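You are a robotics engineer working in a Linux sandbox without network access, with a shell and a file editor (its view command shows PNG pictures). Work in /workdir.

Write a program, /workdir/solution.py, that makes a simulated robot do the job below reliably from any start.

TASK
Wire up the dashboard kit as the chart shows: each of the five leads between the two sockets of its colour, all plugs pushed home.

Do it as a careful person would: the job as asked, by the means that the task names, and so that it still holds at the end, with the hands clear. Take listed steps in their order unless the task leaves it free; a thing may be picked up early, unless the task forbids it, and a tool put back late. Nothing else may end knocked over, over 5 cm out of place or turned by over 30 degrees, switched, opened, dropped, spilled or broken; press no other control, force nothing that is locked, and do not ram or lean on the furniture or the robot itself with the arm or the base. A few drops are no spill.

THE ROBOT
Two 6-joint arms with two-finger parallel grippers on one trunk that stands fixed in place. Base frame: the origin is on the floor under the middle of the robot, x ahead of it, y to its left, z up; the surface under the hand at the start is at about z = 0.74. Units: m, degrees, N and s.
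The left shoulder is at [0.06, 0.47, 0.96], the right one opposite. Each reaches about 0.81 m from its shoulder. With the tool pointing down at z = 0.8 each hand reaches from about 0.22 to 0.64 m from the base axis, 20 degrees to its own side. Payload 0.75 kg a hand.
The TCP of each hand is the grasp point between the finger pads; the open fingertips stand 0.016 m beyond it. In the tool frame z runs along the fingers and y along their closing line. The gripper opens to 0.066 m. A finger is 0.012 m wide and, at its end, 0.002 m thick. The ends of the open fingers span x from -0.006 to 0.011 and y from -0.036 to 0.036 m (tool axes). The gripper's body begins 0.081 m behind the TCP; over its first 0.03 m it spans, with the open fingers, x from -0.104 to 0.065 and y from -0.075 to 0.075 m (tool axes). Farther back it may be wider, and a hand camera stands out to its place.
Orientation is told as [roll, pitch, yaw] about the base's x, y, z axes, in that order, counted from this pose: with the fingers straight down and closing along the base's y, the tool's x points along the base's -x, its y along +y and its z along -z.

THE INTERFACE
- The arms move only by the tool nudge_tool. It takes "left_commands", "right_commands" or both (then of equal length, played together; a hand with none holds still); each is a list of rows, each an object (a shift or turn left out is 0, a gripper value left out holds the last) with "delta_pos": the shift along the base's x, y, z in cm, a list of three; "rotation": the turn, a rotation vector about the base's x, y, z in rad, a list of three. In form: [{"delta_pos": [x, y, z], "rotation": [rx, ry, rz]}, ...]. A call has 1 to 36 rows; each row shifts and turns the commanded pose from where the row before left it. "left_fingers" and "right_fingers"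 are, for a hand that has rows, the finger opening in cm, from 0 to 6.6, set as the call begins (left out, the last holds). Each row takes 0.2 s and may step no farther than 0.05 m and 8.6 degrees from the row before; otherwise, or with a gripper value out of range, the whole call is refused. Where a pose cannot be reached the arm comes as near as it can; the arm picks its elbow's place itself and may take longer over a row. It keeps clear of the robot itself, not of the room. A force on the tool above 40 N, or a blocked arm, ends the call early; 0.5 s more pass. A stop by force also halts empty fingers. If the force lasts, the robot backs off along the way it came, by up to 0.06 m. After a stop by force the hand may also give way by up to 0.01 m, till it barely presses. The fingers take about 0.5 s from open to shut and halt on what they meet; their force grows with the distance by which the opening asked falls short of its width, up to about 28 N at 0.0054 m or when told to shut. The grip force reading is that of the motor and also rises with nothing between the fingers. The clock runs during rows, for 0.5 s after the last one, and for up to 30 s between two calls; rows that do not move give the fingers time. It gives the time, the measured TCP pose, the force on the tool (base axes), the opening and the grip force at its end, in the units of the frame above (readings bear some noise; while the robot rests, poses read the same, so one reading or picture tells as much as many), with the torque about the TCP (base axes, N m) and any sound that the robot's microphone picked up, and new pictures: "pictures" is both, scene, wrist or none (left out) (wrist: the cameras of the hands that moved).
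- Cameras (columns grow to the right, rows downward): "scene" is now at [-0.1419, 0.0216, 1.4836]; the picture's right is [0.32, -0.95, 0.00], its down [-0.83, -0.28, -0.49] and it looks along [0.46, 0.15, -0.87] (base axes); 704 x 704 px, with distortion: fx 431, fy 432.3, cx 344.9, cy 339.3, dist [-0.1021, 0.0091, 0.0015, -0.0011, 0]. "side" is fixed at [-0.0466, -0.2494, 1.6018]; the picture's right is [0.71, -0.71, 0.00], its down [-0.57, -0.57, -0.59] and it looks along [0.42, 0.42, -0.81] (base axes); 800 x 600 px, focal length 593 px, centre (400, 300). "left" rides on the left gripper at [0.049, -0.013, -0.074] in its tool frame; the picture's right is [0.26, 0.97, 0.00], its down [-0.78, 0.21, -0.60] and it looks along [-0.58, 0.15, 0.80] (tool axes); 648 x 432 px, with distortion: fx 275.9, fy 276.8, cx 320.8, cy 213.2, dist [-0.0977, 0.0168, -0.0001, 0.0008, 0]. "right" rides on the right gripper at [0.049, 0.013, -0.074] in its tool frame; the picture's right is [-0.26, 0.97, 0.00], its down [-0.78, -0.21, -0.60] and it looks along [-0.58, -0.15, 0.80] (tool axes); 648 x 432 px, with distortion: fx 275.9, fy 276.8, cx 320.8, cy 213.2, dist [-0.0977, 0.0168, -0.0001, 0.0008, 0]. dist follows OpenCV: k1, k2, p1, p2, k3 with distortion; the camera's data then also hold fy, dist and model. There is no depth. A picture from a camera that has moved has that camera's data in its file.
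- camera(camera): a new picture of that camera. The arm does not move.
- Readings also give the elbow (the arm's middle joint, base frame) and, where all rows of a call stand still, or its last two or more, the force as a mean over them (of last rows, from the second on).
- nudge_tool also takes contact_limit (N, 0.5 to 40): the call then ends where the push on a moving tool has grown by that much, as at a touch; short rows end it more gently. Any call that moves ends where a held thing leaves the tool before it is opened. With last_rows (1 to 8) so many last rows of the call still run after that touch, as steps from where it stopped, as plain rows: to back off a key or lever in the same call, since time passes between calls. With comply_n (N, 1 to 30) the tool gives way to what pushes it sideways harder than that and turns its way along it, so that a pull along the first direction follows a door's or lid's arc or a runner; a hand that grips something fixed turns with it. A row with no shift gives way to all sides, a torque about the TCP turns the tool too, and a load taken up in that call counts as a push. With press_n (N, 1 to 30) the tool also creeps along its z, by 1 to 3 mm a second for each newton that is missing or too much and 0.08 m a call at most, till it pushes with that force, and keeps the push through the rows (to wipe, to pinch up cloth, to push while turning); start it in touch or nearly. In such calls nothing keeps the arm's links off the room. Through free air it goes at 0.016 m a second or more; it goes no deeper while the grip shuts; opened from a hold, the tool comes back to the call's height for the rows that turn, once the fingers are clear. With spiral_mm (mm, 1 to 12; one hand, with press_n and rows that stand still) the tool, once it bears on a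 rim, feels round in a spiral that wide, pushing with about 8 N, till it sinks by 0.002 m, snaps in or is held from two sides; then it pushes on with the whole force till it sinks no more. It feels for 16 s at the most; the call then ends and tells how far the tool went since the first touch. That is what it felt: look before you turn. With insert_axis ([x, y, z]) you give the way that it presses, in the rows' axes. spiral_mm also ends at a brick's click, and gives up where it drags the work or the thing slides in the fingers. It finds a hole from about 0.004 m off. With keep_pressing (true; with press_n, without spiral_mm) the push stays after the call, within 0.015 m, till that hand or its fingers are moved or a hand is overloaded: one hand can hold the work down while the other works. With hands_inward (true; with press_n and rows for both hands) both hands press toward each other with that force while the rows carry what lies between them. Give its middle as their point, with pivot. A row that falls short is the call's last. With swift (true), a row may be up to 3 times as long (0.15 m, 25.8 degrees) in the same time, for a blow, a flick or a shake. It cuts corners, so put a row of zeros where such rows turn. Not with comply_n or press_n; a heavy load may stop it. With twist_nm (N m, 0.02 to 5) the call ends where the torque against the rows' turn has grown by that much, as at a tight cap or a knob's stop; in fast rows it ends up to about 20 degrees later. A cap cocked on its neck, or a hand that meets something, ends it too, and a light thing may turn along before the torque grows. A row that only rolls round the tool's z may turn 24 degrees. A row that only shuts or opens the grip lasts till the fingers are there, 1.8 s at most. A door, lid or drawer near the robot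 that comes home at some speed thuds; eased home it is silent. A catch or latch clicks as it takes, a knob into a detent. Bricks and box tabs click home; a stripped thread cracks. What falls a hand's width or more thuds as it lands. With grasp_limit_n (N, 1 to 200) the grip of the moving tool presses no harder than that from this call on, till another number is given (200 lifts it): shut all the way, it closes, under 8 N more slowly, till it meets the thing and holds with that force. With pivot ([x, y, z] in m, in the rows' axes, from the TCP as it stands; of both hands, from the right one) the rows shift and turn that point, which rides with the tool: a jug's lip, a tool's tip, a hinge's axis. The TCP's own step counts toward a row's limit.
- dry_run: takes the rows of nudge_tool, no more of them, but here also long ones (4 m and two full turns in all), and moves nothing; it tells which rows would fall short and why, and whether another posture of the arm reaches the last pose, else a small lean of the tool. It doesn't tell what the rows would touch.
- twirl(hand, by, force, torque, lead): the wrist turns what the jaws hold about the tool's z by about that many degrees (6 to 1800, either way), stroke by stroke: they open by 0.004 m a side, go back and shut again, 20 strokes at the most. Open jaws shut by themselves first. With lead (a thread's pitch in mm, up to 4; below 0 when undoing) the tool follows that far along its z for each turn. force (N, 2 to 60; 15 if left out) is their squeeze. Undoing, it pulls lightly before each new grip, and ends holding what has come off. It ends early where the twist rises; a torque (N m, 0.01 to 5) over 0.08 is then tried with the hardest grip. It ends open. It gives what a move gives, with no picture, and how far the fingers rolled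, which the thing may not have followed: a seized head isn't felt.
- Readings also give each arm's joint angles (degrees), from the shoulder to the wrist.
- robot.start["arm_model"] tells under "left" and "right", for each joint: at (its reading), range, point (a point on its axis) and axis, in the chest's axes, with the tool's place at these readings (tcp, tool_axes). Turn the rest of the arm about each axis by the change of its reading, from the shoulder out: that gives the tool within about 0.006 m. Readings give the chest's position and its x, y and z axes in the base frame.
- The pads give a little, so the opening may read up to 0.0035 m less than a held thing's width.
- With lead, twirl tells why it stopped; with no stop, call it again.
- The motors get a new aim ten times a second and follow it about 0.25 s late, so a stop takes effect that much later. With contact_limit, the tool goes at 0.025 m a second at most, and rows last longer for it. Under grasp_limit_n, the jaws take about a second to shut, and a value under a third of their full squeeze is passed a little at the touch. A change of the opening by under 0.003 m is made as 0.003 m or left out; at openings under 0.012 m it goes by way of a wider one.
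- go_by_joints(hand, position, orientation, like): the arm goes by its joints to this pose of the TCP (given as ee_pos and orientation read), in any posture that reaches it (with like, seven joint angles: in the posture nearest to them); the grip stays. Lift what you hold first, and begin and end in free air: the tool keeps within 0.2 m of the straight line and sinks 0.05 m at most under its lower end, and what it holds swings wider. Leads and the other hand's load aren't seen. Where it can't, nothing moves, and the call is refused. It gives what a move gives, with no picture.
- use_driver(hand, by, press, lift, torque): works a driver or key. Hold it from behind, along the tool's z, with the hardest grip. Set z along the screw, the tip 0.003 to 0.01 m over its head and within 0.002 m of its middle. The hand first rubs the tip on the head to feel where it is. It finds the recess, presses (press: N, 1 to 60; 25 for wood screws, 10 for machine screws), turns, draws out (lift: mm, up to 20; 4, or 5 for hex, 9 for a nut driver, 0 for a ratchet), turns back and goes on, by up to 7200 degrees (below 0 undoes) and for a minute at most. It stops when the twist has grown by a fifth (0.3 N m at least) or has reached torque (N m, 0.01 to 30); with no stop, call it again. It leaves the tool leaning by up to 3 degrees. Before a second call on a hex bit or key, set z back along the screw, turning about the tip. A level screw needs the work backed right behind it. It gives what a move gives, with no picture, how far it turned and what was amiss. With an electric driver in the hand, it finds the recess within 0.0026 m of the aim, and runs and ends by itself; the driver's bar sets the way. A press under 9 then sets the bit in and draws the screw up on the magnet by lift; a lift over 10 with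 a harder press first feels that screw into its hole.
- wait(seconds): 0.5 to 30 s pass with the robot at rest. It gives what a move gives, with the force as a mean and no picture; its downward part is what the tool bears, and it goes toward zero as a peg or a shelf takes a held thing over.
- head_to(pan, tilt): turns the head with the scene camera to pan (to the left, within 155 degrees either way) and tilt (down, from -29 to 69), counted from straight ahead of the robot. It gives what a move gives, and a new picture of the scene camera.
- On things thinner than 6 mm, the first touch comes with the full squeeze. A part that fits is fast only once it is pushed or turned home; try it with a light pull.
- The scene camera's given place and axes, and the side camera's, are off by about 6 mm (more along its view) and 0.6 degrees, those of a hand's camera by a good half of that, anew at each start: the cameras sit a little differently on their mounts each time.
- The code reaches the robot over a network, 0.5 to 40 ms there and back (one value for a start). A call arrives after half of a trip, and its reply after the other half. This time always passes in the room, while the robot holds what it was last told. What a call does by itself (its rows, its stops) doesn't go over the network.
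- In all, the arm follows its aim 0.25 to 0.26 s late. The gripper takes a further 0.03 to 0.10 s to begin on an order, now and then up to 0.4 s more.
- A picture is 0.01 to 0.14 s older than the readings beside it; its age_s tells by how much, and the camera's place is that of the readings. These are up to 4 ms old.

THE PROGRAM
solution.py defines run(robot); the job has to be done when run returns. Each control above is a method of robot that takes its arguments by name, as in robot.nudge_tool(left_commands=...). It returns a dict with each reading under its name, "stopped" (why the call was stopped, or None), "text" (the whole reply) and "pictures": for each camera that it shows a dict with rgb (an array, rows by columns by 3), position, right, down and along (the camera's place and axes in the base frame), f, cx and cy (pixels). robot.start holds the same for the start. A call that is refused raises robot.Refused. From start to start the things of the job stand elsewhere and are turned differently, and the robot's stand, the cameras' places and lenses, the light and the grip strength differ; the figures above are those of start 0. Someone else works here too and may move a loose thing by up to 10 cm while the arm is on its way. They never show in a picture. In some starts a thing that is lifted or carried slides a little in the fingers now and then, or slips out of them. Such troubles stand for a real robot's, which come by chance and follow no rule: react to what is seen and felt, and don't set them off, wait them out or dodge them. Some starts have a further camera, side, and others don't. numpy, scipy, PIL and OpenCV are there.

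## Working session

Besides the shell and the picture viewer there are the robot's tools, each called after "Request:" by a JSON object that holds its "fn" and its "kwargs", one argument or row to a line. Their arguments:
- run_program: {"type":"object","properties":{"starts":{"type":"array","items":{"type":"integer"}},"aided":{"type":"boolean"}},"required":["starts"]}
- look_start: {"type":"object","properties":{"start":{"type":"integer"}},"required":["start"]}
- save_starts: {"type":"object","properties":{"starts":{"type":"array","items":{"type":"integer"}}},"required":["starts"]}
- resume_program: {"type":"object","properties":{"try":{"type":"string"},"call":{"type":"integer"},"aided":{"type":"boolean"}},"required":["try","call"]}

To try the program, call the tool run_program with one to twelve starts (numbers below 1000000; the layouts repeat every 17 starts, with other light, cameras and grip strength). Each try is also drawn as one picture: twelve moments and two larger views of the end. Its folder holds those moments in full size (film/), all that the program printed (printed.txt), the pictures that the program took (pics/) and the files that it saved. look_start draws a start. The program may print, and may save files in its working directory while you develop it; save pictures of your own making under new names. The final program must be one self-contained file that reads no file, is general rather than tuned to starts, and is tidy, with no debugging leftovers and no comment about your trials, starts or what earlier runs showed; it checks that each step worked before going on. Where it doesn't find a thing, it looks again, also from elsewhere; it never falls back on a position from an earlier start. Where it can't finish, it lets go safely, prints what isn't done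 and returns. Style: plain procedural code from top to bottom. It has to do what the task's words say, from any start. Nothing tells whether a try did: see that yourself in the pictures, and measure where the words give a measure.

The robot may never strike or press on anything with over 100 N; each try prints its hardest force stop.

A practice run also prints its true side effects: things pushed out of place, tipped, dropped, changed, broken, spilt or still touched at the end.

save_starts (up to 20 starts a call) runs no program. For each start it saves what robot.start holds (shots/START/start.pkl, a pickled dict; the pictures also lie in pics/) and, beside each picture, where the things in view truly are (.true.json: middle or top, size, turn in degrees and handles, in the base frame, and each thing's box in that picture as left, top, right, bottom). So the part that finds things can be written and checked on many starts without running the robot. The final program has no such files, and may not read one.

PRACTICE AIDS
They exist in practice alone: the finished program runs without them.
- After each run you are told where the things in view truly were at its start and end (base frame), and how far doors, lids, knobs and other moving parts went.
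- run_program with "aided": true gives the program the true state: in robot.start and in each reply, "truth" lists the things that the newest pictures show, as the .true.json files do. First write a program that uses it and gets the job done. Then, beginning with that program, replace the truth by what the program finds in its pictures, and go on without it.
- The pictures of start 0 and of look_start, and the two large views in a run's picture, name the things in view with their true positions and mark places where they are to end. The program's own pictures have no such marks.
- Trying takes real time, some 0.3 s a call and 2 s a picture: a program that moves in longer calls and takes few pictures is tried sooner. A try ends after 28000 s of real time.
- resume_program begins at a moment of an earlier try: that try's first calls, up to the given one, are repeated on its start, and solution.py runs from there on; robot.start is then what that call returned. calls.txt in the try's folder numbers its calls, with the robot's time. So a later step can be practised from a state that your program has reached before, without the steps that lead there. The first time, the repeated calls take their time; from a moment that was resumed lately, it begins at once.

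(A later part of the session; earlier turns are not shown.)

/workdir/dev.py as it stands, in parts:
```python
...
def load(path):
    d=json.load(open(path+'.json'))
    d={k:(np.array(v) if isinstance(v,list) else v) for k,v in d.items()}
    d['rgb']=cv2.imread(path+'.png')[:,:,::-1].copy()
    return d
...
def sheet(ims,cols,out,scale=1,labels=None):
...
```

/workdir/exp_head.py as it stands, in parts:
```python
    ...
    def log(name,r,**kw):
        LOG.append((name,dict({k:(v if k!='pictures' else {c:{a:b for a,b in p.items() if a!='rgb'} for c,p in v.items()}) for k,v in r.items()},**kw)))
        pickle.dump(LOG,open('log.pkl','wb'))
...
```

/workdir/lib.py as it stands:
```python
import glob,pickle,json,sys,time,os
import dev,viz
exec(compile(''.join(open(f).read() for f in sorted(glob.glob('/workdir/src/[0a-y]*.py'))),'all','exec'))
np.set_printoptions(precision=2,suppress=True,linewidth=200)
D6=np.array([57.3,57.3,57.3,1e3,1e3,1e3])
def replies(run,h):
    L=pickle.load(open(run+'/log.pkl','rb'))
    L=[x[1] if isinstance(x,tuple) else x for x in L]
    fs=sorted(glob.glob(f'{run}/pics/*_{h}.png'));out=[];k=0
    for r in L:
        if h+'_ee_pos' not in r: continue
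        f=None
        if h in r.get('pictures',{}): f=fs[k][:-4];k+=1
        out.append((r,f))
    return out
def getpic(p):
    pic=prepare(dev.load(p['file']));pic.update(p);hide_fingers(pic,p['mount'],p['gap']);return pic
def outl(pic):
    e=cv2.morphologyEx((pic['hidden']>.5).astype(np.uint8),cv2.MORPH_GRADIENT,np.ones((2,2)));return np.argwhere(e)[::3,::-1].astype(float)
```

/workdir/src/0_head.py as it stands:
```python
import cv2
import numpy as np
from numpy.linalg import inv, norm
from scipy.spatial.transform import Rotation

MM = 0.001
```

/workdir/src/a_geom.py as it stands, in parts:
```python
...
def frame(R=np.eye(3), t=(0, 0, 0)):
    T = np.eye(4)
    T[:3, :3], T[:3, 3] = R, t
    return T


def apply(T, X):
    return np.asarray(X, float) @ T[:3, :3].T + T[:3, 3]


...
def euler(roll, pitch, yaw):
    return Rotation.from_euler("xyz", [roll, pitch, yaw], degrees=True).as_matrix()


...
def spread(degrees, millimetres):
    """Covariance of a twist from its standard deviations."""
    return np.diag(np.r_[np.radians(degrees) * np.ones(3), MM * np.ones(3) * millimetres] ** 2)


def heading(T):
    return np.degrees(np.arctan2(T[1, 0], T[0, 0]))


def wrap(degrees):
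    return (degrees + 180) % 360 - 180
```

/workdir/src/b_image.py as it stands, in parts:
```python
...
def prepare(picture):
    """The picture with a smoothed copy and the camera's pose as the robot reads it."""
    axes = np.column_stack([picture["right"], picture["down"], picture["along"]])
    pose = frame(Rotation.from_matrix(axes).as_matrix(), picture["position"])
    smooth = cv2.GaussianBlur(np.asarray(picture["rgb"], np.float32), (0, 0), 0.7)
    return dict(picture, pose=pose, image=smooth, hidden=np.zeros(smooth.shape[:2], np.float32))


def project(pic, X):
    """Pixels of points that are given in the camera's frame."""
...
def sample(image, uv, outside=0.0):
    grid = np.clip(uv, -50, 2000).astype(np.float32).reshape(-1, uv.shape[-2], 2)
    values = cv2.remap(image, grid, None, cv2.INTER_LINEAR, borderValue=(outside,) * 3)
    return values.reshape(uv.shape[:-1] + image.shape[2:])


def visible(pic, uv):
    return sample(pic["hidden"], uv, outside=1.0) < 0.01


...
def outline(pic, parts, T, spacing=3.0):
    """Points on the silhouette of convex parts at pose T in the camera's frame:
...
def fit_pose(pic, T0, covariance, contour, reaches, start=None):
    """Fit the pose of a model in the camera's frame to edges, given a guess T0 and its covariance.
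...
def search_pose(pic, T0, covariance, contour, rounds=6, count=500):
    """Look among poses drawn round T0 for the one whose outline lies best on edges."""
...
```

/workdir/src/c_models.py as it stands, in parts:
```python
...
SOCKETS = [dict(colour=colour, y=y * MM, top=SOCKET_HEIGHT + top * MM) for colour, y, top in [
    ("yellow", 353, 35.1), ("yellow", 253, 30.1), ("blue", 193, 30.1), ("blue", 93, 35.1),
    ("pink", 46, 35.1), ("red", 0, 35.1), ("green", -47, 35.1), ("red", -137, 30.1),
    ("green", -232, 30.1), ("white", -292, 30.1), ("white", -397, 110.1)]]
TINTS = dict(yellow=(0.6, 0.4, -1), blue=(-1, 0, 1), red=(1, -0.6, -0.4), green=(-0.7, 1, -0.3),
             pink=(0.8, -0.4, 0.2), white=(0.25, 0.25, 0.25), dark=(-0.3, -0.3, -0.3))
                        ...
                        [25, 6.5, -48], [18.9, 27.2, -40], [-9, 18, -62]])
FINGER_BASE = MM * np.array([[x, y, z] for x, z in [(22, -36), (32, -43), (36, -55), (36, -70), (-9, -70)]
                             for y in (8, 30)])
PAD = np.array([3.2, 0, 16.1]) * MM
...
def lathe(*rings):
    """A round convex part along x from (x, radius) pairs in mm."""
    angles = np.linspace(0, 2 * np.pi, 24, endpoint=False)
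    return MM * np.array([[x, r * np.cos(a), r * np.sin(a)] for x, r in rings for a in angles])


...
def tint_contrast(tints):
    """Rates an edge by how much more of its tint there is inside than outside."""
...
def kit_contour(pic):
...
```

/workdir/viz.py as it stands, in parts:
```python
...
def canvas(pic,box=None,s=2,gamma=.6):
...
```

```bash
cd /workdir && python - <<'E'
s=open('src/c_models.py').read()
s=s.replace('''[(22, -36), (32, -43), (36, -55), (36, -70), (-9, -70)]
                             for y in (8, 30)])''','''[(19, -37), (24, -41), (26, -48.5), (23.5, -55), (19, -70), (-9, -70)]
                             for y in (7.5, 28.5)])''')
open('src/c_models.py','w').write(s)
E
cat > t5.py <<'E'
from lib import *
P={p['file'][5:]:p for p in pickle.load(open('tmp/pics.pkl','rb'))}
ims=[]
def rect(pic,c,z,n=200,s=.00025*2):
    g=(np.arange(n)-n/2)*s;X=np.stack([c[0]-g[:,None]+0*g,c[1]-g+0*g[:,None],np.full((n,n),z)],-1)
    return sample(np.asarray(pic['rgb'],np.float32),project(pic,apply(pic['kit'],X)))
for k,box in [('004_start11/pics/018_left',(230,0,390,190)),('004_start11/pics/005_left',(270,40,430,230)),('004_start11/pics/032_left',(240,30,400,220)),('004_start11/pics/049_right',(230,0,390,190)),('004_start11/pics/064_right',(230,20,390,210)),('005_start11/pics/018_left',(280,0,530,190)),('003_start0/pics/015_left',(400,0,648,190)),('003_start0/pics/047_right',(130,0,380,190))]:
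    pic=getpic(P[k]);im,dots=viz.canvas(pic,box,2.6,.7);ims.append(im)
dev.sheet(ims[:5],5,'tmp/a.png');dev.sheet(ims[5:],3,'tmp/b.png')
a,b=cv2.imread('tmp/a.png'),cv2.imread('tmp/b.png');dev.sheet([a[...,::-1],b[...,::-1]],1,'tmp/a.png',.9)
E
python t5.py
```

```text
(no output)
```

View /workdir/tmp/a.png

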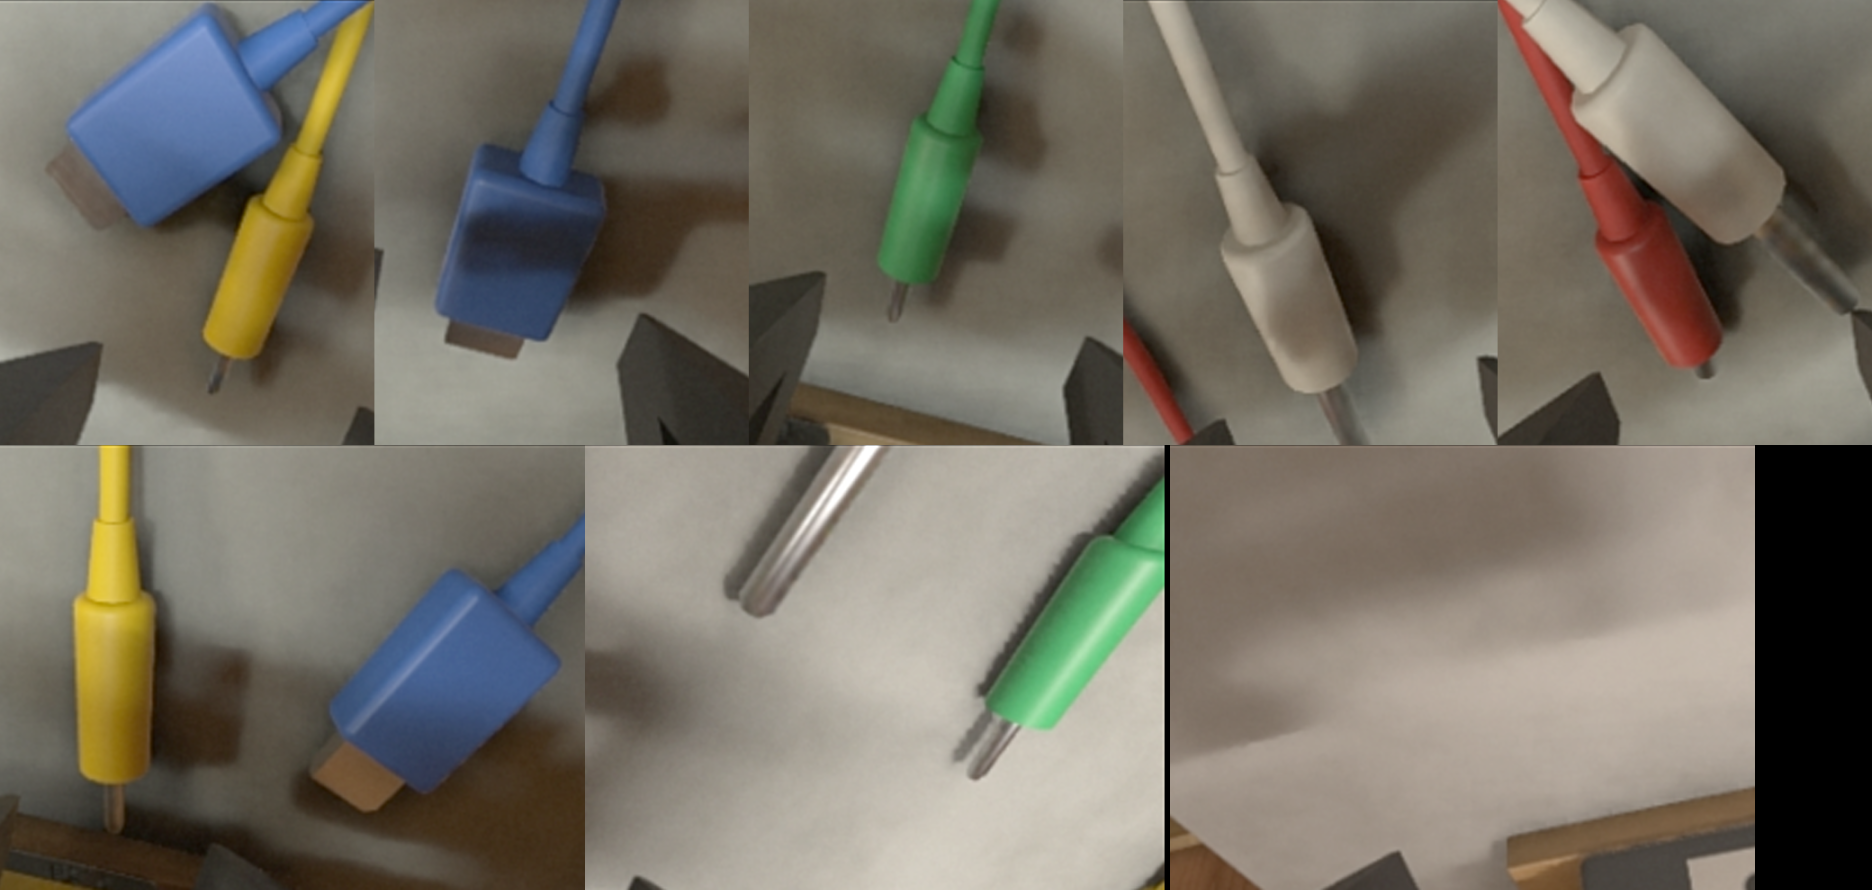

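```bash
cd /workdir && cat >> src/c_models.py <<'E'
def plug_shape(width, pin_length, pin_width, flat=False):
    """A plug's frame lies in the middle of its body's front face, with x along the pin."""
    r, p = width / 2, pin_width / 2
    if flat:
        body = np.concatenate([box((-26 + a, -r + b, -6 + c), (-a, r - b, 6 - c))
                               for a, b, c in 1.0 - np.eye(3)])
        pin = np.r_[box((0, -p, -2.2), (pin_length - 1, p, 2.2)), box((0, 1 - p, -1.4), (pin_length, p - 1, 1.4))]
    else:
        body = lathe((0, r - 0.8), (-0.8, r), (-25.2, r), (-26, r - 0.8))
        pin = lathe((0, p), (pin_length - 1, p), (pin_length, p - 0.8))
    return dict(parts=[body, lathe((-26, 3.8), (-38, 2.8)), pin, lathe((-38, 2.2), (-60, 2.2))], flat=flat,
                width=width * MM, radius=(6 if flat else r) * MM, pin=pin_length * MM)


PLUGS = dict(yellow=plug_shape(12, 14, 3.5), green=plug_shape(12, 14, 3.5), red=plug_shape(12, 10, 5.5),
             white=plug_shape(14, 30, 6.35), blue=plug_shape(21, 9, 14, flat=True))


def plug_contour(pic, colour):
    """The outline of a plug's body and boot."""
    def contour(T):
        X, normals, numbers = outline(pic, PLUGS[colour]["parts"], T, 2.0)
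        keep = numbers < 2
        return X[keep], normals[keep], tint_contrast(np.tile(TINTS[colour], (keep.sum(), 1)))
    return contour


E
cat > src/e_find.py <<'E'
# ---------------------------------------------------------------- finding the kit and the plugs

CELL = 2 * MM


def plan_view(pic, T, xs, ys, z):
    """The picture laid flat on the plane at height z of frame T (given in the camera's frame).
    Returns each cell's colour, as a log ratio to what lies round it, and which cells are in view."""
    grid = np.stack(np.broadcast_arrays(xs[:, None], ys[None, :], z), -1)
    uv = project(pic, apply(T, grid))
    seen = visible(pic, uv) & (apply(T, grid)[..., 2] > 0.02)
    colours = sample(np.asarray(pic["rgb"], np.float32), uv)
    if seen.any():
        colours[~seen] = np.median(colours[seen], axis=0)
    around = cv2.medianBlur(colours.astype(np.uint8), 25).astype(np.float32)
    return np.log((colours + 8) / (around + 8)), seen


def likeness(ratio, colour):
    """From 0 to 1: how much each cell of a plan view shows this colour."""
    r, g, b = np.moveaxis(ratio, -1, 0)
    value = dict(yellow=np.minimum(g - b - 0.1, 3 * (g - b) - 1.5 * (r - b)) / 0.4,
                 blue=np.minimum(b - r - 0.1, 3 * (b - g)) / 0.4,
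                 red=np.minimum(r - g - 0.15, 2 * (r - g) - 1.2 * (r - b)) / 0.4,
                 green=np.minimum(g - r - 0.1, 3 * (g - b)) / 0.35,
                 white=np.minimum(ratio.min(-1) - 0.03, 0.45 - np.ptp(ratio, axis=-1)) / 0.12)[colour]
    return np.clip(value, 0, 1).astype(np.float32)


def find_kit(pic):
    """The kit's pose in the base frame, from the row of stripes in the head's picture, or None."""
    xs, ys = np.arange(0.25, 0.85, CELL), np.arange(-0.7, 0.9, CELL)
    base = inv(pic["pose"])
    ratio, _ = plan_view(pic, base, xs, ys, TABLE + 0.065)
    maps = {colour: cv2.blur(likeness(ratio, colour), (15, 5)) for colour in ("yellow", "blue", "red", "green")}
    best, pose = 0, None
    for yaw in range(-30, 31):
        total = 0
        for socket in SOCKETS:
            if socket["colour"] in maps:
                row, column, _ = euler(0, 0, yaw) @ [0.0066, socket["y"], 0] / CELL
                shift = np.float32([[1, 0, -column], [0, 1, -row]])
                total = total + np.sqrt(cv2.warpAffine(maps[socket["colour"]], shift, (len(ys), len(xs))).clip(0))
        i, j = np.unravel_index(total.argmax(), total.shape)
        if total[i, j] > best:
            best, pose = total[i, j], frame(euler(0, 0, yaw), [xs[i], ys[j], TABLE])
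    if best < 2.5:
        return None
    covariance, contour = spread([0.6, 0.6, 1.5], [12, 6, 6]), kit_contour(pic)
    start = search_pose(pic, base @ pose, covariance, contour)
    T, _, _, matched = fit_pose(pic, base @ pose, covariance, contour, (3, 2, 1.5), start)
    pic["kit"], pic["kit_match"] = T, matched.sum() / (len(matched) + 20)
    found = pic["pose"] @ T
    return frame(euler(0, 0, heading(found)), [*found[:2, 3], TABLE]) if pic["kit_match"] > 0.3 else None


def plug_template(colour, yaw):
    """Weights round the middle of a plug's body: for the body, its boot and cord, and the bare table by it."""
    offsets = np.arange(-20, 21) * CELL / MM
    turned = np.stack(np.broadcast_arrays(offsets[:, None], offsets[None, :], 0), -1) @ euler(0, 0, yaw)
    x, y, r = turned[..., 0], np.abs(turned[..., 1]), PLUGS[colour]["width"] / 2 / MM
    zones = [(1.0, (np.abs(x) < 12) & (y < r - 0.5)),
             (0.3, (x < -14) & (x > -36) & (y < 2.2)),
             (-0.4, (np.abs(x) < 14) & (y > r + 3) & (y < r + 7)),
             (-0.3, (x < -18) & (x > -34) & (y > 5.5) & (y < r + 4)),
             (-0.5, (x > 17) & (x < 30) & (y < r + 2) & (y > (4 if colour == "white" else -1)))]
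    return sum(weight * zone / zone.sum() for weight, zone in zones).astype(np.float32)


def spot_plugs(pic, colour, low, high, count):
    """Likely poses of plugs on the table, in the kit's frame, within a box; the best first, with ratings."""
    xs, ys = [np.arange(a - 0.04, b + 0.04, CELL) for a, b in zip(low, high)]
    height = PLUGS[colour]["radius"]
    ratio, seen = plan_view(pic, pic["kit"], xs, ys, height)
    image = likeness(ratio, colour) * (seen & (xs[:, None] < -0.004))
    yaws = np.arange(-180, 180, 10)
    ratings = np.array([cv2.filter2D(image, -1, plug_template(colour, yaw)) for yaw in yaws])[:, 20:-20, 20:-20]
    xs, ys, found = xs[20:-20], ys[20:-20], []
    for _ in range(count):
        k, i, j = np.unravel_index(ratings.argmax(), ratings.shape)
        if ratings[k, i, j] > 0.4:
            middle = frame(euler(0, 0, yaws[k]), [xs[i], ys[j], height])
            found.append((middle @ frame(t=[0.013, 0, 0]), float(ratings[k, i, j])))
        ratings[:, np.hypot(xs[:, None] - xs[i], ys[None, :] - ys[j]) < 0.016] = 0
    return found


def fit_plug(pic, colour, guess, covariance, search=True):
    """Fit a plug's pose in the camera's frame. Returns it with its covariance and the share of its outline found."""
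    contour = plug_contour(pic, colour)
    start = search_pose(pic, guess, covariance, contour) if search else guess
    T, gained, _, matched = fit_pose(pic, guess, covariance, contour, (4, 2.5, 2), start)
    return T, inv(inv(covariance) + gained), matched.sum() / (len(matched) + 8)


E
sed -i 's/^MM = 0.001/MM = 0.001\nTABLE = 0.74\n\n/' src/0_head.py
cat >> lib.py <<'E'
def truth_plugs(d):
    out=[]
    for t in d:
        if 'plug' in t['name']:
            c=t['name'].split()[0];R=euler(0,t.get('tilt',90)-90,t['yaw']+90);L=t['size'][2]
            out.append((c,frame(R,t['centre'])@frame(t=[L/2-PLUGS[c]['pin'],0,0])))
    return out
E
cat > t6.py <<'E'
from lib import *
ims=[]
for s in range(17):
    pic=prepare(dev.load(f'shots/{s}/pics/000_scene'));t=time.time();K=find_kit(pic)
    if K is None: print(s,'nokit',pic.get('kit_match'));continue
    tr=truth_plugs(json.load(open(f'shots/{s}/pics/000_scene.true.json')))
    txt=f"{s} kit {K[:2,3]*1000} {heading(K):.1f} {pic['kit_match']:.2f}"
    im,dots=viz.canvas(pic,(150,150,620,420),1.3,.8)
    for c in PLUGS:
        txt+=' |'+c[0]
        for T,r in spot_plugs(pic,c,(-.26,-.53),(-.015,.47),3):
            B=K@T;d=min([(norm((B-G)[:2,3])*1000,wrap(heading(B)-heading(G))) for cc,G in tr if cc==c]+[(999,0)])
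            txt+=f' {r:.2f}({d[0]:.0f},{d[1]:.0f})';dots(project(pic,apply(pic['kit']@T,np.array([[.02,0,0],[.025,0,0],[-.013,0,0]]))),(255,0,255),1.5)
    print(txt,'%.1fs'%(time.time()-t));ims.append(im)
dev.sheet(ims[:9],3,'tmp/a.png')
E
python t6.py
```

```text
Traceback (most recent call last):
  File "/workdir/t6.py", line 6, in <module>
    tr=truth_plugs(json.load(open(f'shots/{s}/pics/000_scene.true.json')))
  File "/workdir/lib.py", line 23, in truth_plugs
    if 'plug' in t['name']:
                 ~^^^^^^^^
TypeError: string indices must be integers, not 'str'
```

View /workdir/tmp/a.png

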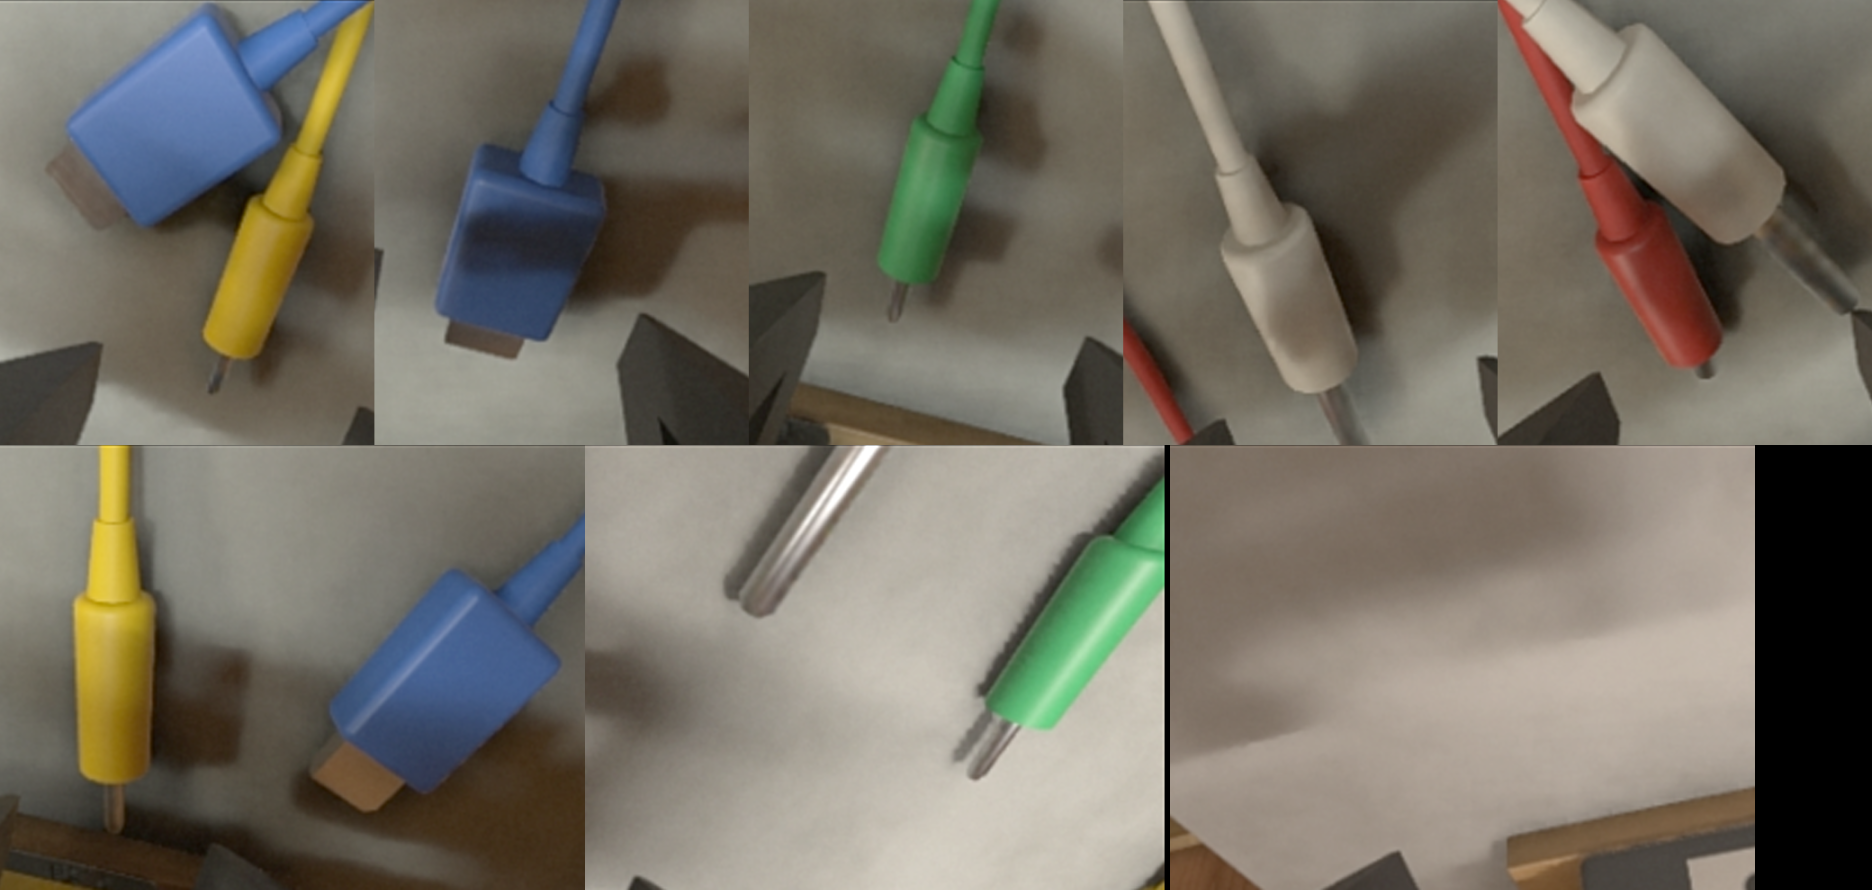

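```bash
cd /workdir && sed -i "s/^def truth_plugs(d):/def truth_plugs(d):\n    d=d if isinstance(d,list) else d['things']/" lib.py && python t6.py
```

```text
0 kit [498.47 205.94] 0.1 0.66 |y 1.23(7,-2) 1.23(8,-2) 0.99(37,178) |g 1.22(9,1) 1.22(7,3) 0.96(39,-177) |r 1.23(6,-4) 1.23(5,-4) 0.99(40,176) |w 1.29(7,0) 1.19(6,-4) 0.90(41,-180) |b 1.24(6,-1) 1.22(8,-1) 0.89(35,-161) 1.8s
1 kit [502.94 193.15] -0.2 0.54 |y 1.24(9,-1) 1.24(10,-2) 0.96(37,178) |g 1.19(11,-2) 1.19(12,-3) 0.99(34,177) |r 1.26(9,-1) 1.23(10,-4) 0.94(38,176) |w 1.27(9,1) 1.25(10,3) 0.91(38,-179) |b 1.22(10,4) 1.21(9,4) 0.92(37,-166) 1.9s
2 kit [502.3 200.3] 0.8 0.56 |y 1.25(8,2) 1.24(4,1) 0.99(34,-178) |g 1.26(8,2) 1.25(6,2) 1.02(36,-178) |r 1.26(12,-3) 1.26(12,-3) 0.89(35,177) |w 1.24(9,4) 1.23(13,4) 0.95(30,-176) |b 1.20(1,-0) 1.17(1,-0) 0.84(41,-150) 1.8s
3 kit [497.76 204.71] -0.7 0.69 |y 1.26(6,0) 1.23(7,1) 1.00(39,-180) |g 1.21(8,5) 1.18(6,5) 1.00(39,-175) |r 1.27(8,2) 1.26(7,2) 0.94(42,-178) |w 1.26(6,1) 1.25(6,1) 0.88(42,-179) |b 1.23(9,4) 1.21(9,4) 0.86(34,-156) 1.8s
4 kit [504.98 204.59] -0.0 0.56 |y 0.91(7,-0) 0.89(6,1) 0.74(38,180) |g 1.15(11,7) 1.13(11,7) 0.93(36,-173) |r 1.24(11,-1) 1.23(12,-1) 0.97(30,179) |w 1.15(13,6) 1.15(11,-4) 0.86(32,176) |b 1.17(12,6) 1.16(11,6) 0.89(32,-154) 1.7s
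5 kit [506.81 195.91] -0.7 0.61 |y 1.20(14,5) 1.19(12,5) 0.95(28,-165) |g 1.22(10,2) 1.21(14,2) 1.02(29,-178) |r 1.21(9,-7) 1.20(10,-7) 0.93(36,173) |w 1.30(9,-4) 1.28(10,-4) 0.88(38,176) |b 1.16(12,-2) 1.14(13,-2) 0.78(29,-152) 1.7s
6 nokit 0.24398690864594674
7 kit [497.12 205.31] 0.0 0.31 |y 1.18(17,-1) 1.14(14,-1) 0.94(46,-171) |g 1.22(11,0) 1.21(13,0) 0.99(48,-180) |r 1.25(9,2) 1.23(8,2) 0.90(39,-178) |w 1.29(10,-1) 1.29(9,-1) 0.98(112,-21) |b 1.13(21,5) 1.07(24,5) 0.88(43,-145) 1.6s
8 kit [499.79 196.39] -0.1 0.61 |y 1.21(6,-1) 1.18(5,-2) 0.97(38,-171) |g 1.23(4,2) 1.19(8,1) 0.99(36,-169) |r 1.22(6,-4) 1.20(5,-4) 0.98(37,176) |w 1.21(8,5) 1.18(9,-5) 0.89(34,175) |b 1.14(5,8) 1.09(6,8) 0.80(36,-152) 1.5s
9 kit [500.73 202.12] 0.1 0.65 |y 1.19(6,4) 1.18(6,4) 0.98(36,-176) |g 1.25(4,0) 1.23(6,-1) 0.97(38,179) |r 1.23(8,-5) 1.23(7,-5) 0.98(36,175) |w 1.27(6,3) 1.24(8,-4) 0.89(36,-177) |b 1.22(7,7) 1.21(7,7) 0.88(36,-153) 1.7s
10 kit [483.96 193.3 ] 0.0 0.54 |y 1.23(12,2) 1.23(13,0) 1.01(54,-180) |g 1.22(14,-3) 1.21(12,3) 0.98(55,177) |r 1.25(13,1) 1.22(13,2) 0.95(48,-178) |w 1.29(13,-3) 1.22(13,2) 0.84(54,-178) |b 1.13(14,1) 1.08(16,1) 0.79(54,-149) 1.7s
11 kit [498.9  196.62] 0.0 0.46 |y 1.18(5,-3) 1.17(5,-3) 0.99(40,-173) |g 1.15(6,-3) 1.13(6,-3) 0.95(37,177) |r 1.18(6,3) 1.16(6,3) 0.97(37,-177) |w 1.30(6,0) 1.29(7,0) 0.99(37,-180) |b 1.08(3,6) 1.04(3,6) 0.79(39,-144) 1.7s
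12 kit [491.   203.54] -0.1 0.48 |y 1.14(7,-3) 1.11(7,-3) 0.89(50,-173) |g 1.16(5,-4) 1.14(4,-4) 0.94(46,176) |r 1.23(6,1) 1.22(5,1) 0.99(46,-179) |w 1.29(4,-2) 1.26(6,-2) 0.94(45,178) |b 1.10(7,-0) 1.04(8,10) 0.77(47,-150) 1.7s
13 kit [503.87 203.33] 0.1 0.57 |y 1.24(10,-2) 1.24(12,2) 1.02(30,-178) |g 1.22(10,3) 1.18(6,-3) 0.93(34,-167) |r 1.26(10,1) 1.24(10,1) 0.99(34,-179) |w 1.26(14,3) 1.24(12,3) 0.92(29,-177) |b 1.11(10,5) 1.06(9,5) 0.78(34,-145) 1.7s
14 kit [493.13 202.78] 0.0 0.64 |y 1.21(5,4) 1.21(6,4) 0.98(44,-176) |g 1.21(4,-1) 1.20(4,-1) 0.95(46,179) |r 1.27(3,-1) 1.26(4,-1) 0.95(44,179) |w 1.26(3,-3) 1.22(4,-3) 0.82(46,177) |b 1.15(8,5) 1.07(6,5) 0.83(44,-145) 1.7s
15 kit [500.83 207.64] 0.4 0.49 |y 1.19(9,5) 1.16(10,6) 0.97(39,-174) |g 1.19(8,3) 1.16(7,-2) 0.94(41,-177) |r 1.24(11,-4) 1.22(11,-4) 0.97(34,176) |w 1.25(10,-4) 1.22(10,-4) 0.90(35,176) |b 1.22(10,5) 1.19(11,5) 0.91(36,-155) 1.7s
16 kit [497.21 202.49] 0.1 0.54 |y 1.23(4,-1) 1.22(4,-3) 0.97(40,179) |g 1.23(3,1) 1.21(3,-1) 0.96(39,179) |r 1.27(2,-1) 1.26(5,-1) 0.98(38,179) |w 1.23(1,-5) 1.22(6,5) 0.89(38,175) |b 1.14(1,-3) 1.10(1,-3) 0.85(41,-153) 1.6s
```

```bash
cd /workdir && python - <<'E'
s=open('src/e_find.py').read()
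a=s.index('def likeness');b=s.index('def find_kit')
s=s[:a]+'''def likeness(ratio, colour):
    """From 0 to 1: how much each cell of a plan view shows this colour, against the strongest cell nearby."""
    r, g, b = np.moveaxis(ratio, -1, 0)
    value = dict(yellow=np.minimum(g - b, 3 * (g - b) - 1.5 * (r - b)) / 0.5,
                 blue=np.minimum(b - r, 3 * (b - g)) / 0.45,
                 red=np.minimum(r - g, 2 * (r - g) - 1.2 * (r - b)) / 0.55,
                 green=np.minimum(g - r, 3 * (g - b)) / 0.4,
                 white=ratio.min(-1) * (np.ptp(ratio, axis=-1) < 0.35) / 0.15)[colour].astype(np.float32)
    strongest = cv2.dilate(cv2.blur(value, (3, 3)), np.ones((13, 13)))
    return np.clip(2 * value / np.maximum(strongest, 1) - 0.6, 0, 1)


'''+s[b:]
s=s.replace("        ratings[:, np.hypot(xs[:, None] - xs[i], ys[None, :] - ys[j]) < 0.016] = 0\n","""        for behind in (0, 0.012, 0.024):
            x, y, _ = apply(middle, [-behind, 0, 0])
            ratings[:, np.hypot(xs[:, None] - x, ys[None, :] - y) < 0.011] = 0
""").replace("""        if ratings[k, i, j] > 0.4:
            middle = frame(euler(0, 0, yaws[k]), [xs[i], ys[j], height])
            found.append((middle @ frame(t=[0.013, 0, 0]), float(ratings[k, i, j])))
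""","""        if ratings[k, i, j] < 0.4:
            break
        middle = frame(euler(0, 0, yaws[k]), [xs[i], ys[j], height])
        found.append((middle @ frame(t=[0.013, 0, 0]), float(ratings[k, i, j])))
""")
open('src/e_find.py','w').write(s)
s=open('t6.py').read()
s=s.replace("    if K is None: print(s,'nokit',pic.get('kit_match'));continue","    if K is None: print(s,'nokit',pic.get('kit_match'));K=pic['pose']@pic['kit']")
s=s.replace("    print(txt","    dots(project(pic,apply(pic['kit'],kit_contour(pic)(pic['kit'])[0])),r=.5);print(txt").replace("ims[:9],3","[ims[i] for i in (4,6,7,10,11,12)],3")
open('t6.py','w').write(s)
E
python t6.py
```

```text
0 kit [498.47 205.94] 0.1 0.66 |y 1.12(6,-2) 1.10(5,-2) 1.01(100,-12) |g 1.11(7,3) 1.09(8,1) 0.87(15,3) |r 1.13(6,-4) 1.11(5,-4) 0.74(17,6) |w 1.19(7,0) 0.97(5,-4) 0.79(16,0) |b 1.15(6,-1) 1.09(8,-1) 0.74(18,9) 1.7s
1 kit [503.03 193.15] -0.2 0.54 |y 1.12(9,-1) 1.07(9,-2) 0.92(99,-12) |g 1.12(10,-3) 1.11(10,-2) 0.80(19,-2) |r 1.13(10,-1) 1.11(10,-4) 0.76(20,-1) |w 1.06(9,1) 1.02(10,3) 0.76(19,1) |b 1.09(8,4) 1.07(7,4) 0.84(16,4) 1.7s
2 kit [502.31 200.31] 0.8 0.56 |y 1.18(6,2) 1.18(4,1) 1.11(73,1) |g 1.21(6,2) 1.19(6,2) 0.82(18,2) |r 1.19(12,-3) 1.18(12,-3) 0.88(22,-3) |w 1.11(9,4) 1.04(9,4) 0.79(21,4) |b 1.19(1,-0) 1.18(1,-0) 0.83(12,10) 1.7s
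3 kit [497.76 204.71] -0.7 0.69 |y 1.18(7,1) 1.15(6,0) 1.05(94,-9) |g 1.15(7,5) 1.12(6,5) 0.79(15,5) |r 1.21(8,2) 1.18(7,2) 0.82(14,2) |w 1.02(5,1) 1.02(6,1) 0.75(12,1) |b 1.09(9,4) 1.03(9,4) 0.76(20,4) 1.7s
4 kit [504.98 204.59] -0.0 0.56 |y 1.05(6,1) 1.03(7,-0) 0.81(82,-0) |g 1.07(9,7) 1.07(9,7) 0.83(16,-3) |r 1.18(8,-1) 1.15(9,-1) 0.89(20,-1) |w 1.01(10,-4) 0.99(9,-4) 0.70(22,-4) |b 1.16(10,6) 1.15(10,6) 0.77(21,6) 1.7s
5 kit [506.81 195.91] -0.7 0.61 |y 1.13(12,5) 1.08(11,-5) 0.98(180,15) |g 1.14(12,2) 1.13(10,2) 0.77(23,2) |r 1.13(8,-7) 1.11(5,3) 0.83(15,3) |w 1.12(9,-4) 1.02(10,-4) 0.83(18,-4) |b 1.14(12,-2) 1.14(11,-2) 0.76(23,8) 1.7s
6 nokit 0.24398690864594674
6 kit [502.39 182.12] -0.3 0.24 |y 1.16(5,-2) 1.14(6,-2) 0.93(67,-12) |g 1.17(8,1) 1.13(7,1) 0.76(18,1) |r 1.17(8,-0) 1.16(7,-0) 0.87(11,-0) |w 1.05(5,4) 1.00(6,4) 0.72(17,4) |b 1.14(6,-2) 1.14(5,-2) 0.73(17,-2) 1.6s
7 kit [497.12 205.31] 0.0 0.31 |y 1.17(17,-1) 1.14(14,-1) 0.95(160,-1) |g 1.15(16,0) 1.15(11,0) 0.90(15,0) |r 1.18(9,2) 1.16(8,2) 0.86(16,2) |w 1.18(9,-1) 1.15(10,-1) 0.85(112,-21) |b 1.15(21,5) 1.13(23,5) 0.73(22,5) 1.6s
8 kit [499.79 196.39] -0.1 0.61 |y 1.14(5,-1) 1.13(4,-2) 0.97(63,-1) |g 1.16(3,2) 1.15(3,1) 0.88(14,2) |r 1.11(6,-4) 1.11(6,6) 0.77(17,-4) |w 1.02(8,-5) 0.99(8,-5) 0.66(19,-5) |b 1.13(3,8) 1.12(5,-2) 0.76(14,-2) 1.7s
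9 kit [500.73 202.12] 0.1 0.65 |y 1.16(5,4) 1.14(6,4) 1.00(37,24) |g 1.15(4,0) 1.11(6,-1) 0.77(17,0) |r 1.13(7,-5) 1.12(6,-5) 0.82(17,5) |w 1.11(6,3) 1.03(8,6) 0.75(18,3) |b 1.13(7,7) 1.07(7,7) 0.71(18,7) 1.7s
10 kit [483.96 193.3 ] 0.0 0.54 |y 1.14(15,0) 1.11(12,2) 1.00(76,-10) |g 1.13(14,-3) 1.12(12,3) 0.76(7,-3) |r 1.14(15,1) 1.09(13,2) 0.89(14,1) |w 1.07(13,-3) 1.04(13,2) 0.77(4,2) |b 1.16(16,1) 1.15(14,1) 0.70(4,11) 1.7s
11 kit [498.9  196.62] 0.0 0.46 |y 1.08(4,-3) 1.06(4,-3) 0.79(13,-3) |g 1.09(5,-3) 1.07(4,-3) 0.75(15,-3) |r 1.07(3,3) 1.06(6,3) 0.78(15,3) |w 1.09(6,0) 1.09(6,0) 0.73(109,-180) |b 1.11(2,6) 1.09(2,6) 0.72(13,16) 1.8s
12 kit [491.   203.54] -0.1 0.48 |y 1.12(7,-3) 1.08(7,-3) 0.88(126,17) |g 1.08(5,-4) 1.08(6,-4) 0.77(7,-4) |r 1.13(6,1) 1.10(7,1) 0.81(6,1) |w 1.13(4,-2) 1.05(6,-2) 0.76(7,-2) |b 1.09(7,-0) 1.03(7,-0) 0.70(21,50) 1.6s
13 kit [503.87 203.33] 0.1 0.57 |y 1.10(8,-2) 1.08(8,2) 0.87(111,-32) |g 1.12(8,3) 1.10(6,-3) 0.81(19,3) |r 1.14(10,1) 1.11(10,1) 0.84(21,1) |w 1.01(10,3) 1.00(8,3) 0.78(19,-7) |b 1.10(8,5) 1.09(8,5) 0.67(199,-165) 1.6s
14 kit [493.89 202.56] -0.1 0.58 |y 1.16(6,4) 1.14(6,4) 0.92(49,4) |g 1.12(5,-1) 1.10(5,-1) 0.86(8,-1) |r 1.22(4,-1) 1.17(4,-1) 0.82(11,-1) |w 1.19(3,-3) 1.12(4,-3) 0.81(9,-3) |b 1.13(7,5) 1.10(9,5) 0.76(11,15) 1.7s
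15 kit [500.83 207.64] 0.4 0.49 |y 1.14(8,5) 1.12(10,6) 0.84(39,6) |g 1.13(8,3) 1.11(6,-2) 0.79(17,8) |r 1.12(10,-4) 1.09(11,-4) 0.80(20,-4) |w 1.02(9,-4) 1.02(10,-4) 0.71(19,-4) |b 1.09(10,5) 1.09(9,5) 0.73(17,5) 1.7s
16 kit [497.21 202.49] 0.1 0.54 |y 1.19(4,-1) 1.14(2,-3) 1.00(158,-31) |g 1.16(4,1) 1.11(3,-1) 0.88(10,1) |r 1.20(2,-1) 1.16(5,-1) 0.87(14,-1) |w 1.08(3,-5) 1.04(1,-5) 0.78(13,5) |b 1.15(5,7) 1.14(1,-3) 0.73(13,7) 1.7s
```

View /workdir/tmp/a.png

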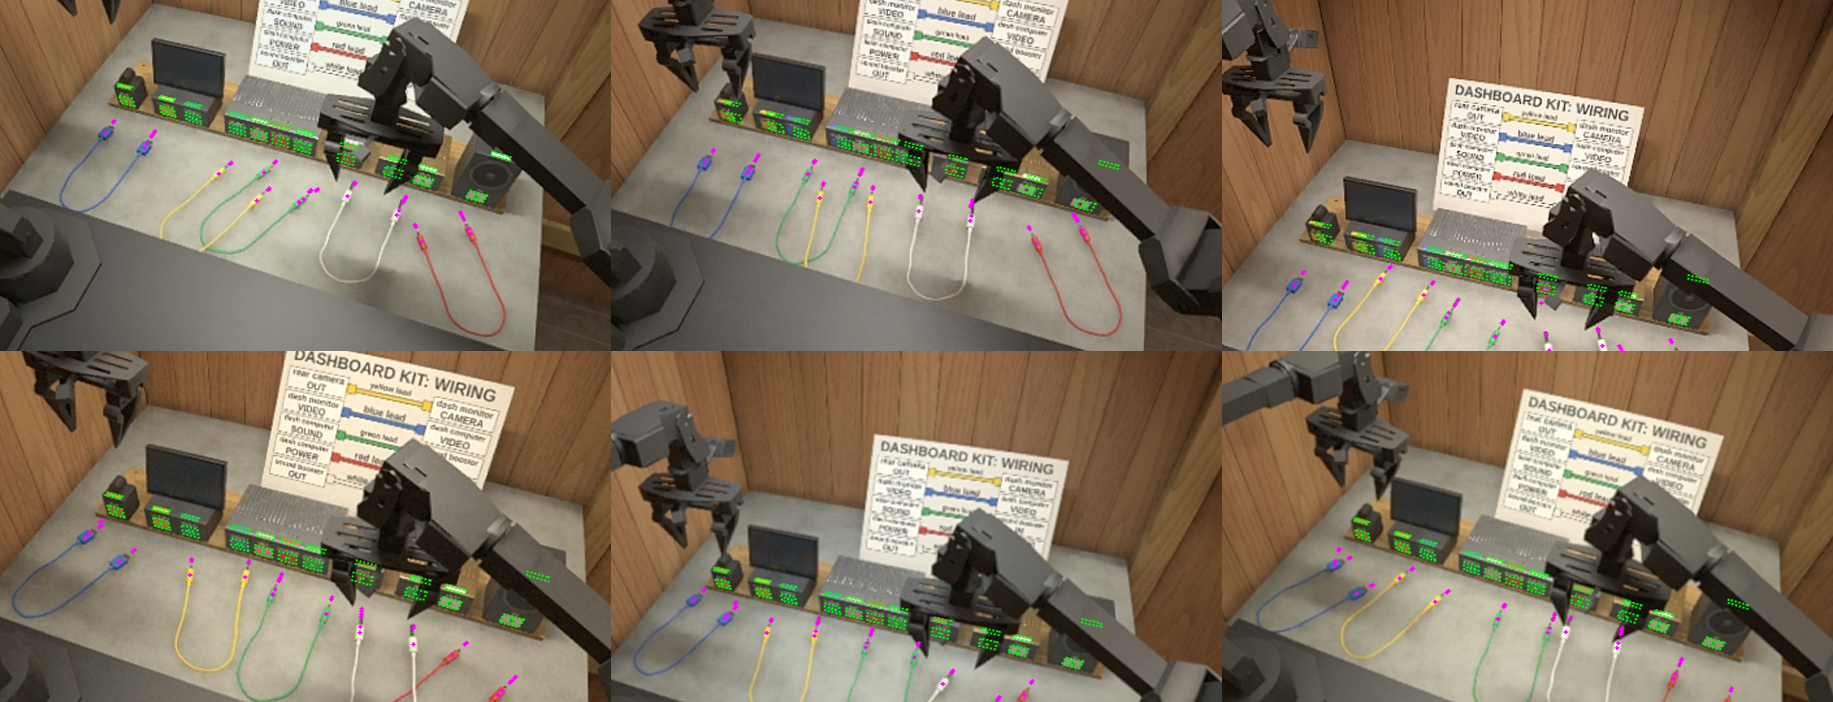

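```bash
cd /workdir && python - <<'E'
s=open('src/e_find.py').read()
a=s.index('def likeness');b=s.index('def find_kit')
s=s[:a]+'''def likeness(ratio, colour):
    """How much each cell of a plan view shows this colour: about 1 on a plug's body."""
    r, g, b = np.moveaxis(ratio, -1, 0)
    value = dict(yellow=np.minimum(g - b, 3 * (g - b) - 1.5 * (r - b)) / 0.6,
                 blue=np.minimum(b - r, 3 * (b - g)) / 0.5,
                 red=np.minimum(r - g, 2 * (r - g) - 1.2 * (r - b)) / 0.55,
                 green=np.minimum(g - r, 3 * (g - b)) / 0.4,
                 white=(ratio.min(-1) - 1) * (np.ptp(ratio, axis=-1) < 0.4) / 0.3)[colour]
    return np.clip(value, 0, 1.3).astype(np.float32)


'''+s[b:]
s=s.replace("np.log((colours + 8) / (around + 8))","(colours + 8) / (around + 8)").replace("as a log ratio","as a ratio").replace("< 0.4:\n            break","< 0.25:\n            break")
open('src/e_find.py','w').write(s)
E
python t6.py | cut -c1-230
```

```text
0 kit [498.47 205.94] 0.1 0.66 |y 1.30(8,-2) 1.29(7,-2) 0.90(18,-2) |g 1.37(9,1) 1.35(7,3) 1.01(17,3) |r 1.14(6,-4) 1.12(5,-4) 0.79(17,6) |w 1.47(7,0) 1.36(6,-4) 1.00(16,0) |b 1.48(8,-1) 1.39(6,-1) 0.92(20,9) 1.8s
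1 kit [502.94 193.15] -0.2 0.54 |y 1.30(10,-2) 1.26(9,-1) 0.99(20,-2) |g 1.36(12,-3) 1.33(11,-2) 0.89(21,-2) |r 1.09(10,-4) 1.05(9,-1) 0.78(19,-4) |w 1.51(9,1) 1.47(10,3) 1.08(19,1) |b 1.45(9,4) 1.43(10,4) 0.94(18,4) 1.7s
2 kit [502.3 200.3] 0.8 0.56 |y 1.47(6,2) 1.46(4,1) 1.03(18,2) |g 1.48(6,2) 1.46(8,2) 0.99(18,2) |r 1.10(12,-3) 1.06(12,-3) 0.81(22,-3) |w 1.50(9,4) 1.47(9,4) 1.05(20,-6) |b 1.44(3,-0) 1.42(2,-0) 0.87(16,10) 1.7s
3 kit [497.76 204.71] -0.7 0.69 |y 1.37(6,0) 1.13(7,1) 0.98(17,0) |g 1.42(8,5) 1.36(6,5) 0.93(17,5) |r 1.17(8,2) 1.14(7,2) 0.84(10,-8) |w 1.40(6,1) 1.38(5,1) 1.01(13,1) |b 1.44(9,4) 1.44(9,4) 1.04(20,4) 1.7s
4 kit [504.98 204.59] -0.0 0.56 |y 0.75(8,-0) 0.72(8,1) 0.56(19,-0) |g 1.18(11,7) 1.14(11,7) 0.88(18,-3) |r 1.00(9,-1) 0.97(10,-1) 0.73(21,-1) |w 1.33(10,-4) 1.08(9,-4) 0.92(22,-4) |b 1.39(13,6) 1.36(11,6) 0.87(23,6) 1.7s
5 kit [506.81 195.91] -0.7 0.61 |y 1.25(14,5) 1.17(12,5) 0.82(23,-5) |g 1.37(12,2) 1.33(10,2) 0.97(23,2) |r 1.07(9,-7) 1.02(7,3) 0.73(17,3) |w 1.56(9,-4) 1.41(10,-4) 1.16(18,-4) |b 1.38(13,8) 1.25(12,-2) 0.90(23,-2) 1.7s
6 nokit 0.22476700991520768
6 kit [494.97 174.1 ] -0.1 0.22 |y 1.09(6,-2) 1.04(7,-2) 0.82(12,-2) |g 1.28(5,1) 1.27(7,1) 0.88(13,1) |r 1.03(7,-0) 0.97(6,-0) 0.76(7,-0) |w 1.40(4,4) 1.28(3,4) 1.05(83,-6) |b 1.43(5,-2) 1.36(3,8) 0.86(11,18) 1.7s
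7 kit [497.12 205.31] 0.0 0.31 |y 1.09(17,-1) 0.97(16,-1) 0.72(19,-1) |g 1.32(11,0) 1.30(15,0) 0.96(16,0) |r 1.04(9,2) 1.01(7,2) 0.79(14,2) |w 1.53(9,-1) 1.49(10,-1) 1.20(112,-21) |b 1.40(23,5) 1.32(25,5) 0.92(30,-125) 1.8s
8 kit [499.79 196.39] -0.1 0.61 |y 1.28(5,-2) 1.18(6,-1) 0.91(15,8) |g 1.36(4,2) 1.32(5,1) 0.99(16,2) |r 1.14(6,-4) 1.14(6,6) 0.83(17,-4) |w 1.42(8,-5) 1.40(8,-5) 0.94(18,-5) |b 1.36(7,8) 1.29(6,8) 0.89(28,-112) 1.7s
9 kit [500.72 202.13] 0.1 0.65 |y 1.29(5,4) 1.07(6,4) 0.91(17,4) |g 1.39(4,0) 1.37(8,-1) 0.99(17,0) |r 1.09(8,-5) 1.08(7,-5) 0.74(18,5) |w 1.44(6,3) 1.42(8,-4) 0.97(18,3) |b 1.49(7,7) 1.46(7,7) 0.98(18,7) 1.7s
10 kit [483.91 193.32] 0.0 0.54 |y 1.33(13,0) 1.30(12,2) 0.96(5,0) |g 1.38(14,-3) 1.36(12,3) 0.97(7,-3) |r 1.15(13,1) 1.00(13,2) 0.86(14,1) |w 1.49(13,-3) 1.44(13,2) 1.06(4,2) |b 1.36(13,1) 1.32(14,1) 0.95(8,21) 1.7s
11 kit [498.87 196.62] 0.0 0.45 |y 1.22(6,-3) 1.18(5,-3) 0.85(15,-3) |g 1.26(6,-3) 1.25(6,-3) 0.81(17,-3) |r 1.02(6,3) 0.90(6,3) 0.72(18,-7) |w 1.57(6,0) 1.51(6,0) 1.07(296,-120) |b 1.28(3,6) 1.22(3,6) 0.91(30,-124) 1.8s
12 kit [491.   203.54] -0.1 0.48 |y 1.06(5,-3) 0.96(7,-3) 0.73(9,7) |g 1.24(5,-4) 1.23(4,-4) 0.85(9,-4) |r 1.06(6,1) 0.96(5,1) 0.78(7,1) |w 1.48(4,-2) 1.37(6,-2) 1.01(7,-2) |b 1.28(9,-0) 1.19(8,10) 0.82(17,30) 1.7s
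13 kit [503.87 203.33] 0.1 0.57 |y 1.40(10,-2) 1.37(9,2) 1.03(21,2) |g 1.35(10,3) 1.26(8,-3) 0.94(21,3) |r 1.14(10,1) 1.06(10,1) 0.85(21,1) |w 1.50(14,3) 1.46(12,3) 0.89(23,-7) |b 1.34(10,5) 1.31(11,5) 0.95(24,-125) 1.7s
14 kit [493.13 202.78] 0.0 0.64 |y 1.19(6,4) 1.18(5,4) 0.90(10,4) |g 1.34(4,-1) 1.33(4,-1) 1.02(9,-1) |r 1.09(3,-1) 1.05(4,-1) 0.75(11,-1) |w 1.40(4,-3) 1.37(3,-3) 1.02(8,-3) |b 1.39(7,5) 1.31(6,5) 0.87(33,-115) 1.7s
15 kit [500.83 207.64] 0.4 0.49 |y 1.35(10,6) 1.10(9,5) 0.85(19,6) |g 1.30(9,3) 1.26(7,-2) 0.85(17,-2) |r 1.09(11,-4) 1.07(11,-4) 0.76(22,-4) |w 1.45(9,-4) 1.44(10,-4) 1.01(19,-4) |b 1.46(10,5) 1.43(11,5) 0.96(20,5) 1.7s
16 kit [497.19 202.49] 0.1 0.54 |y 1.31(5,-1) 1.30(2,-3) 0.97(14,7) |g 1.38(3,1) 1.34(3,-1) 0.99(12,1) |r 1.14(3,-1) 1.06(5,-1) 0.80(16,-1) |w 1.47(1,-5) 1.45(4,-5) 1.11(13,5) |b 1.43(7,7) 1.35(7,7) 0.95(29,-123) 1.7s
```

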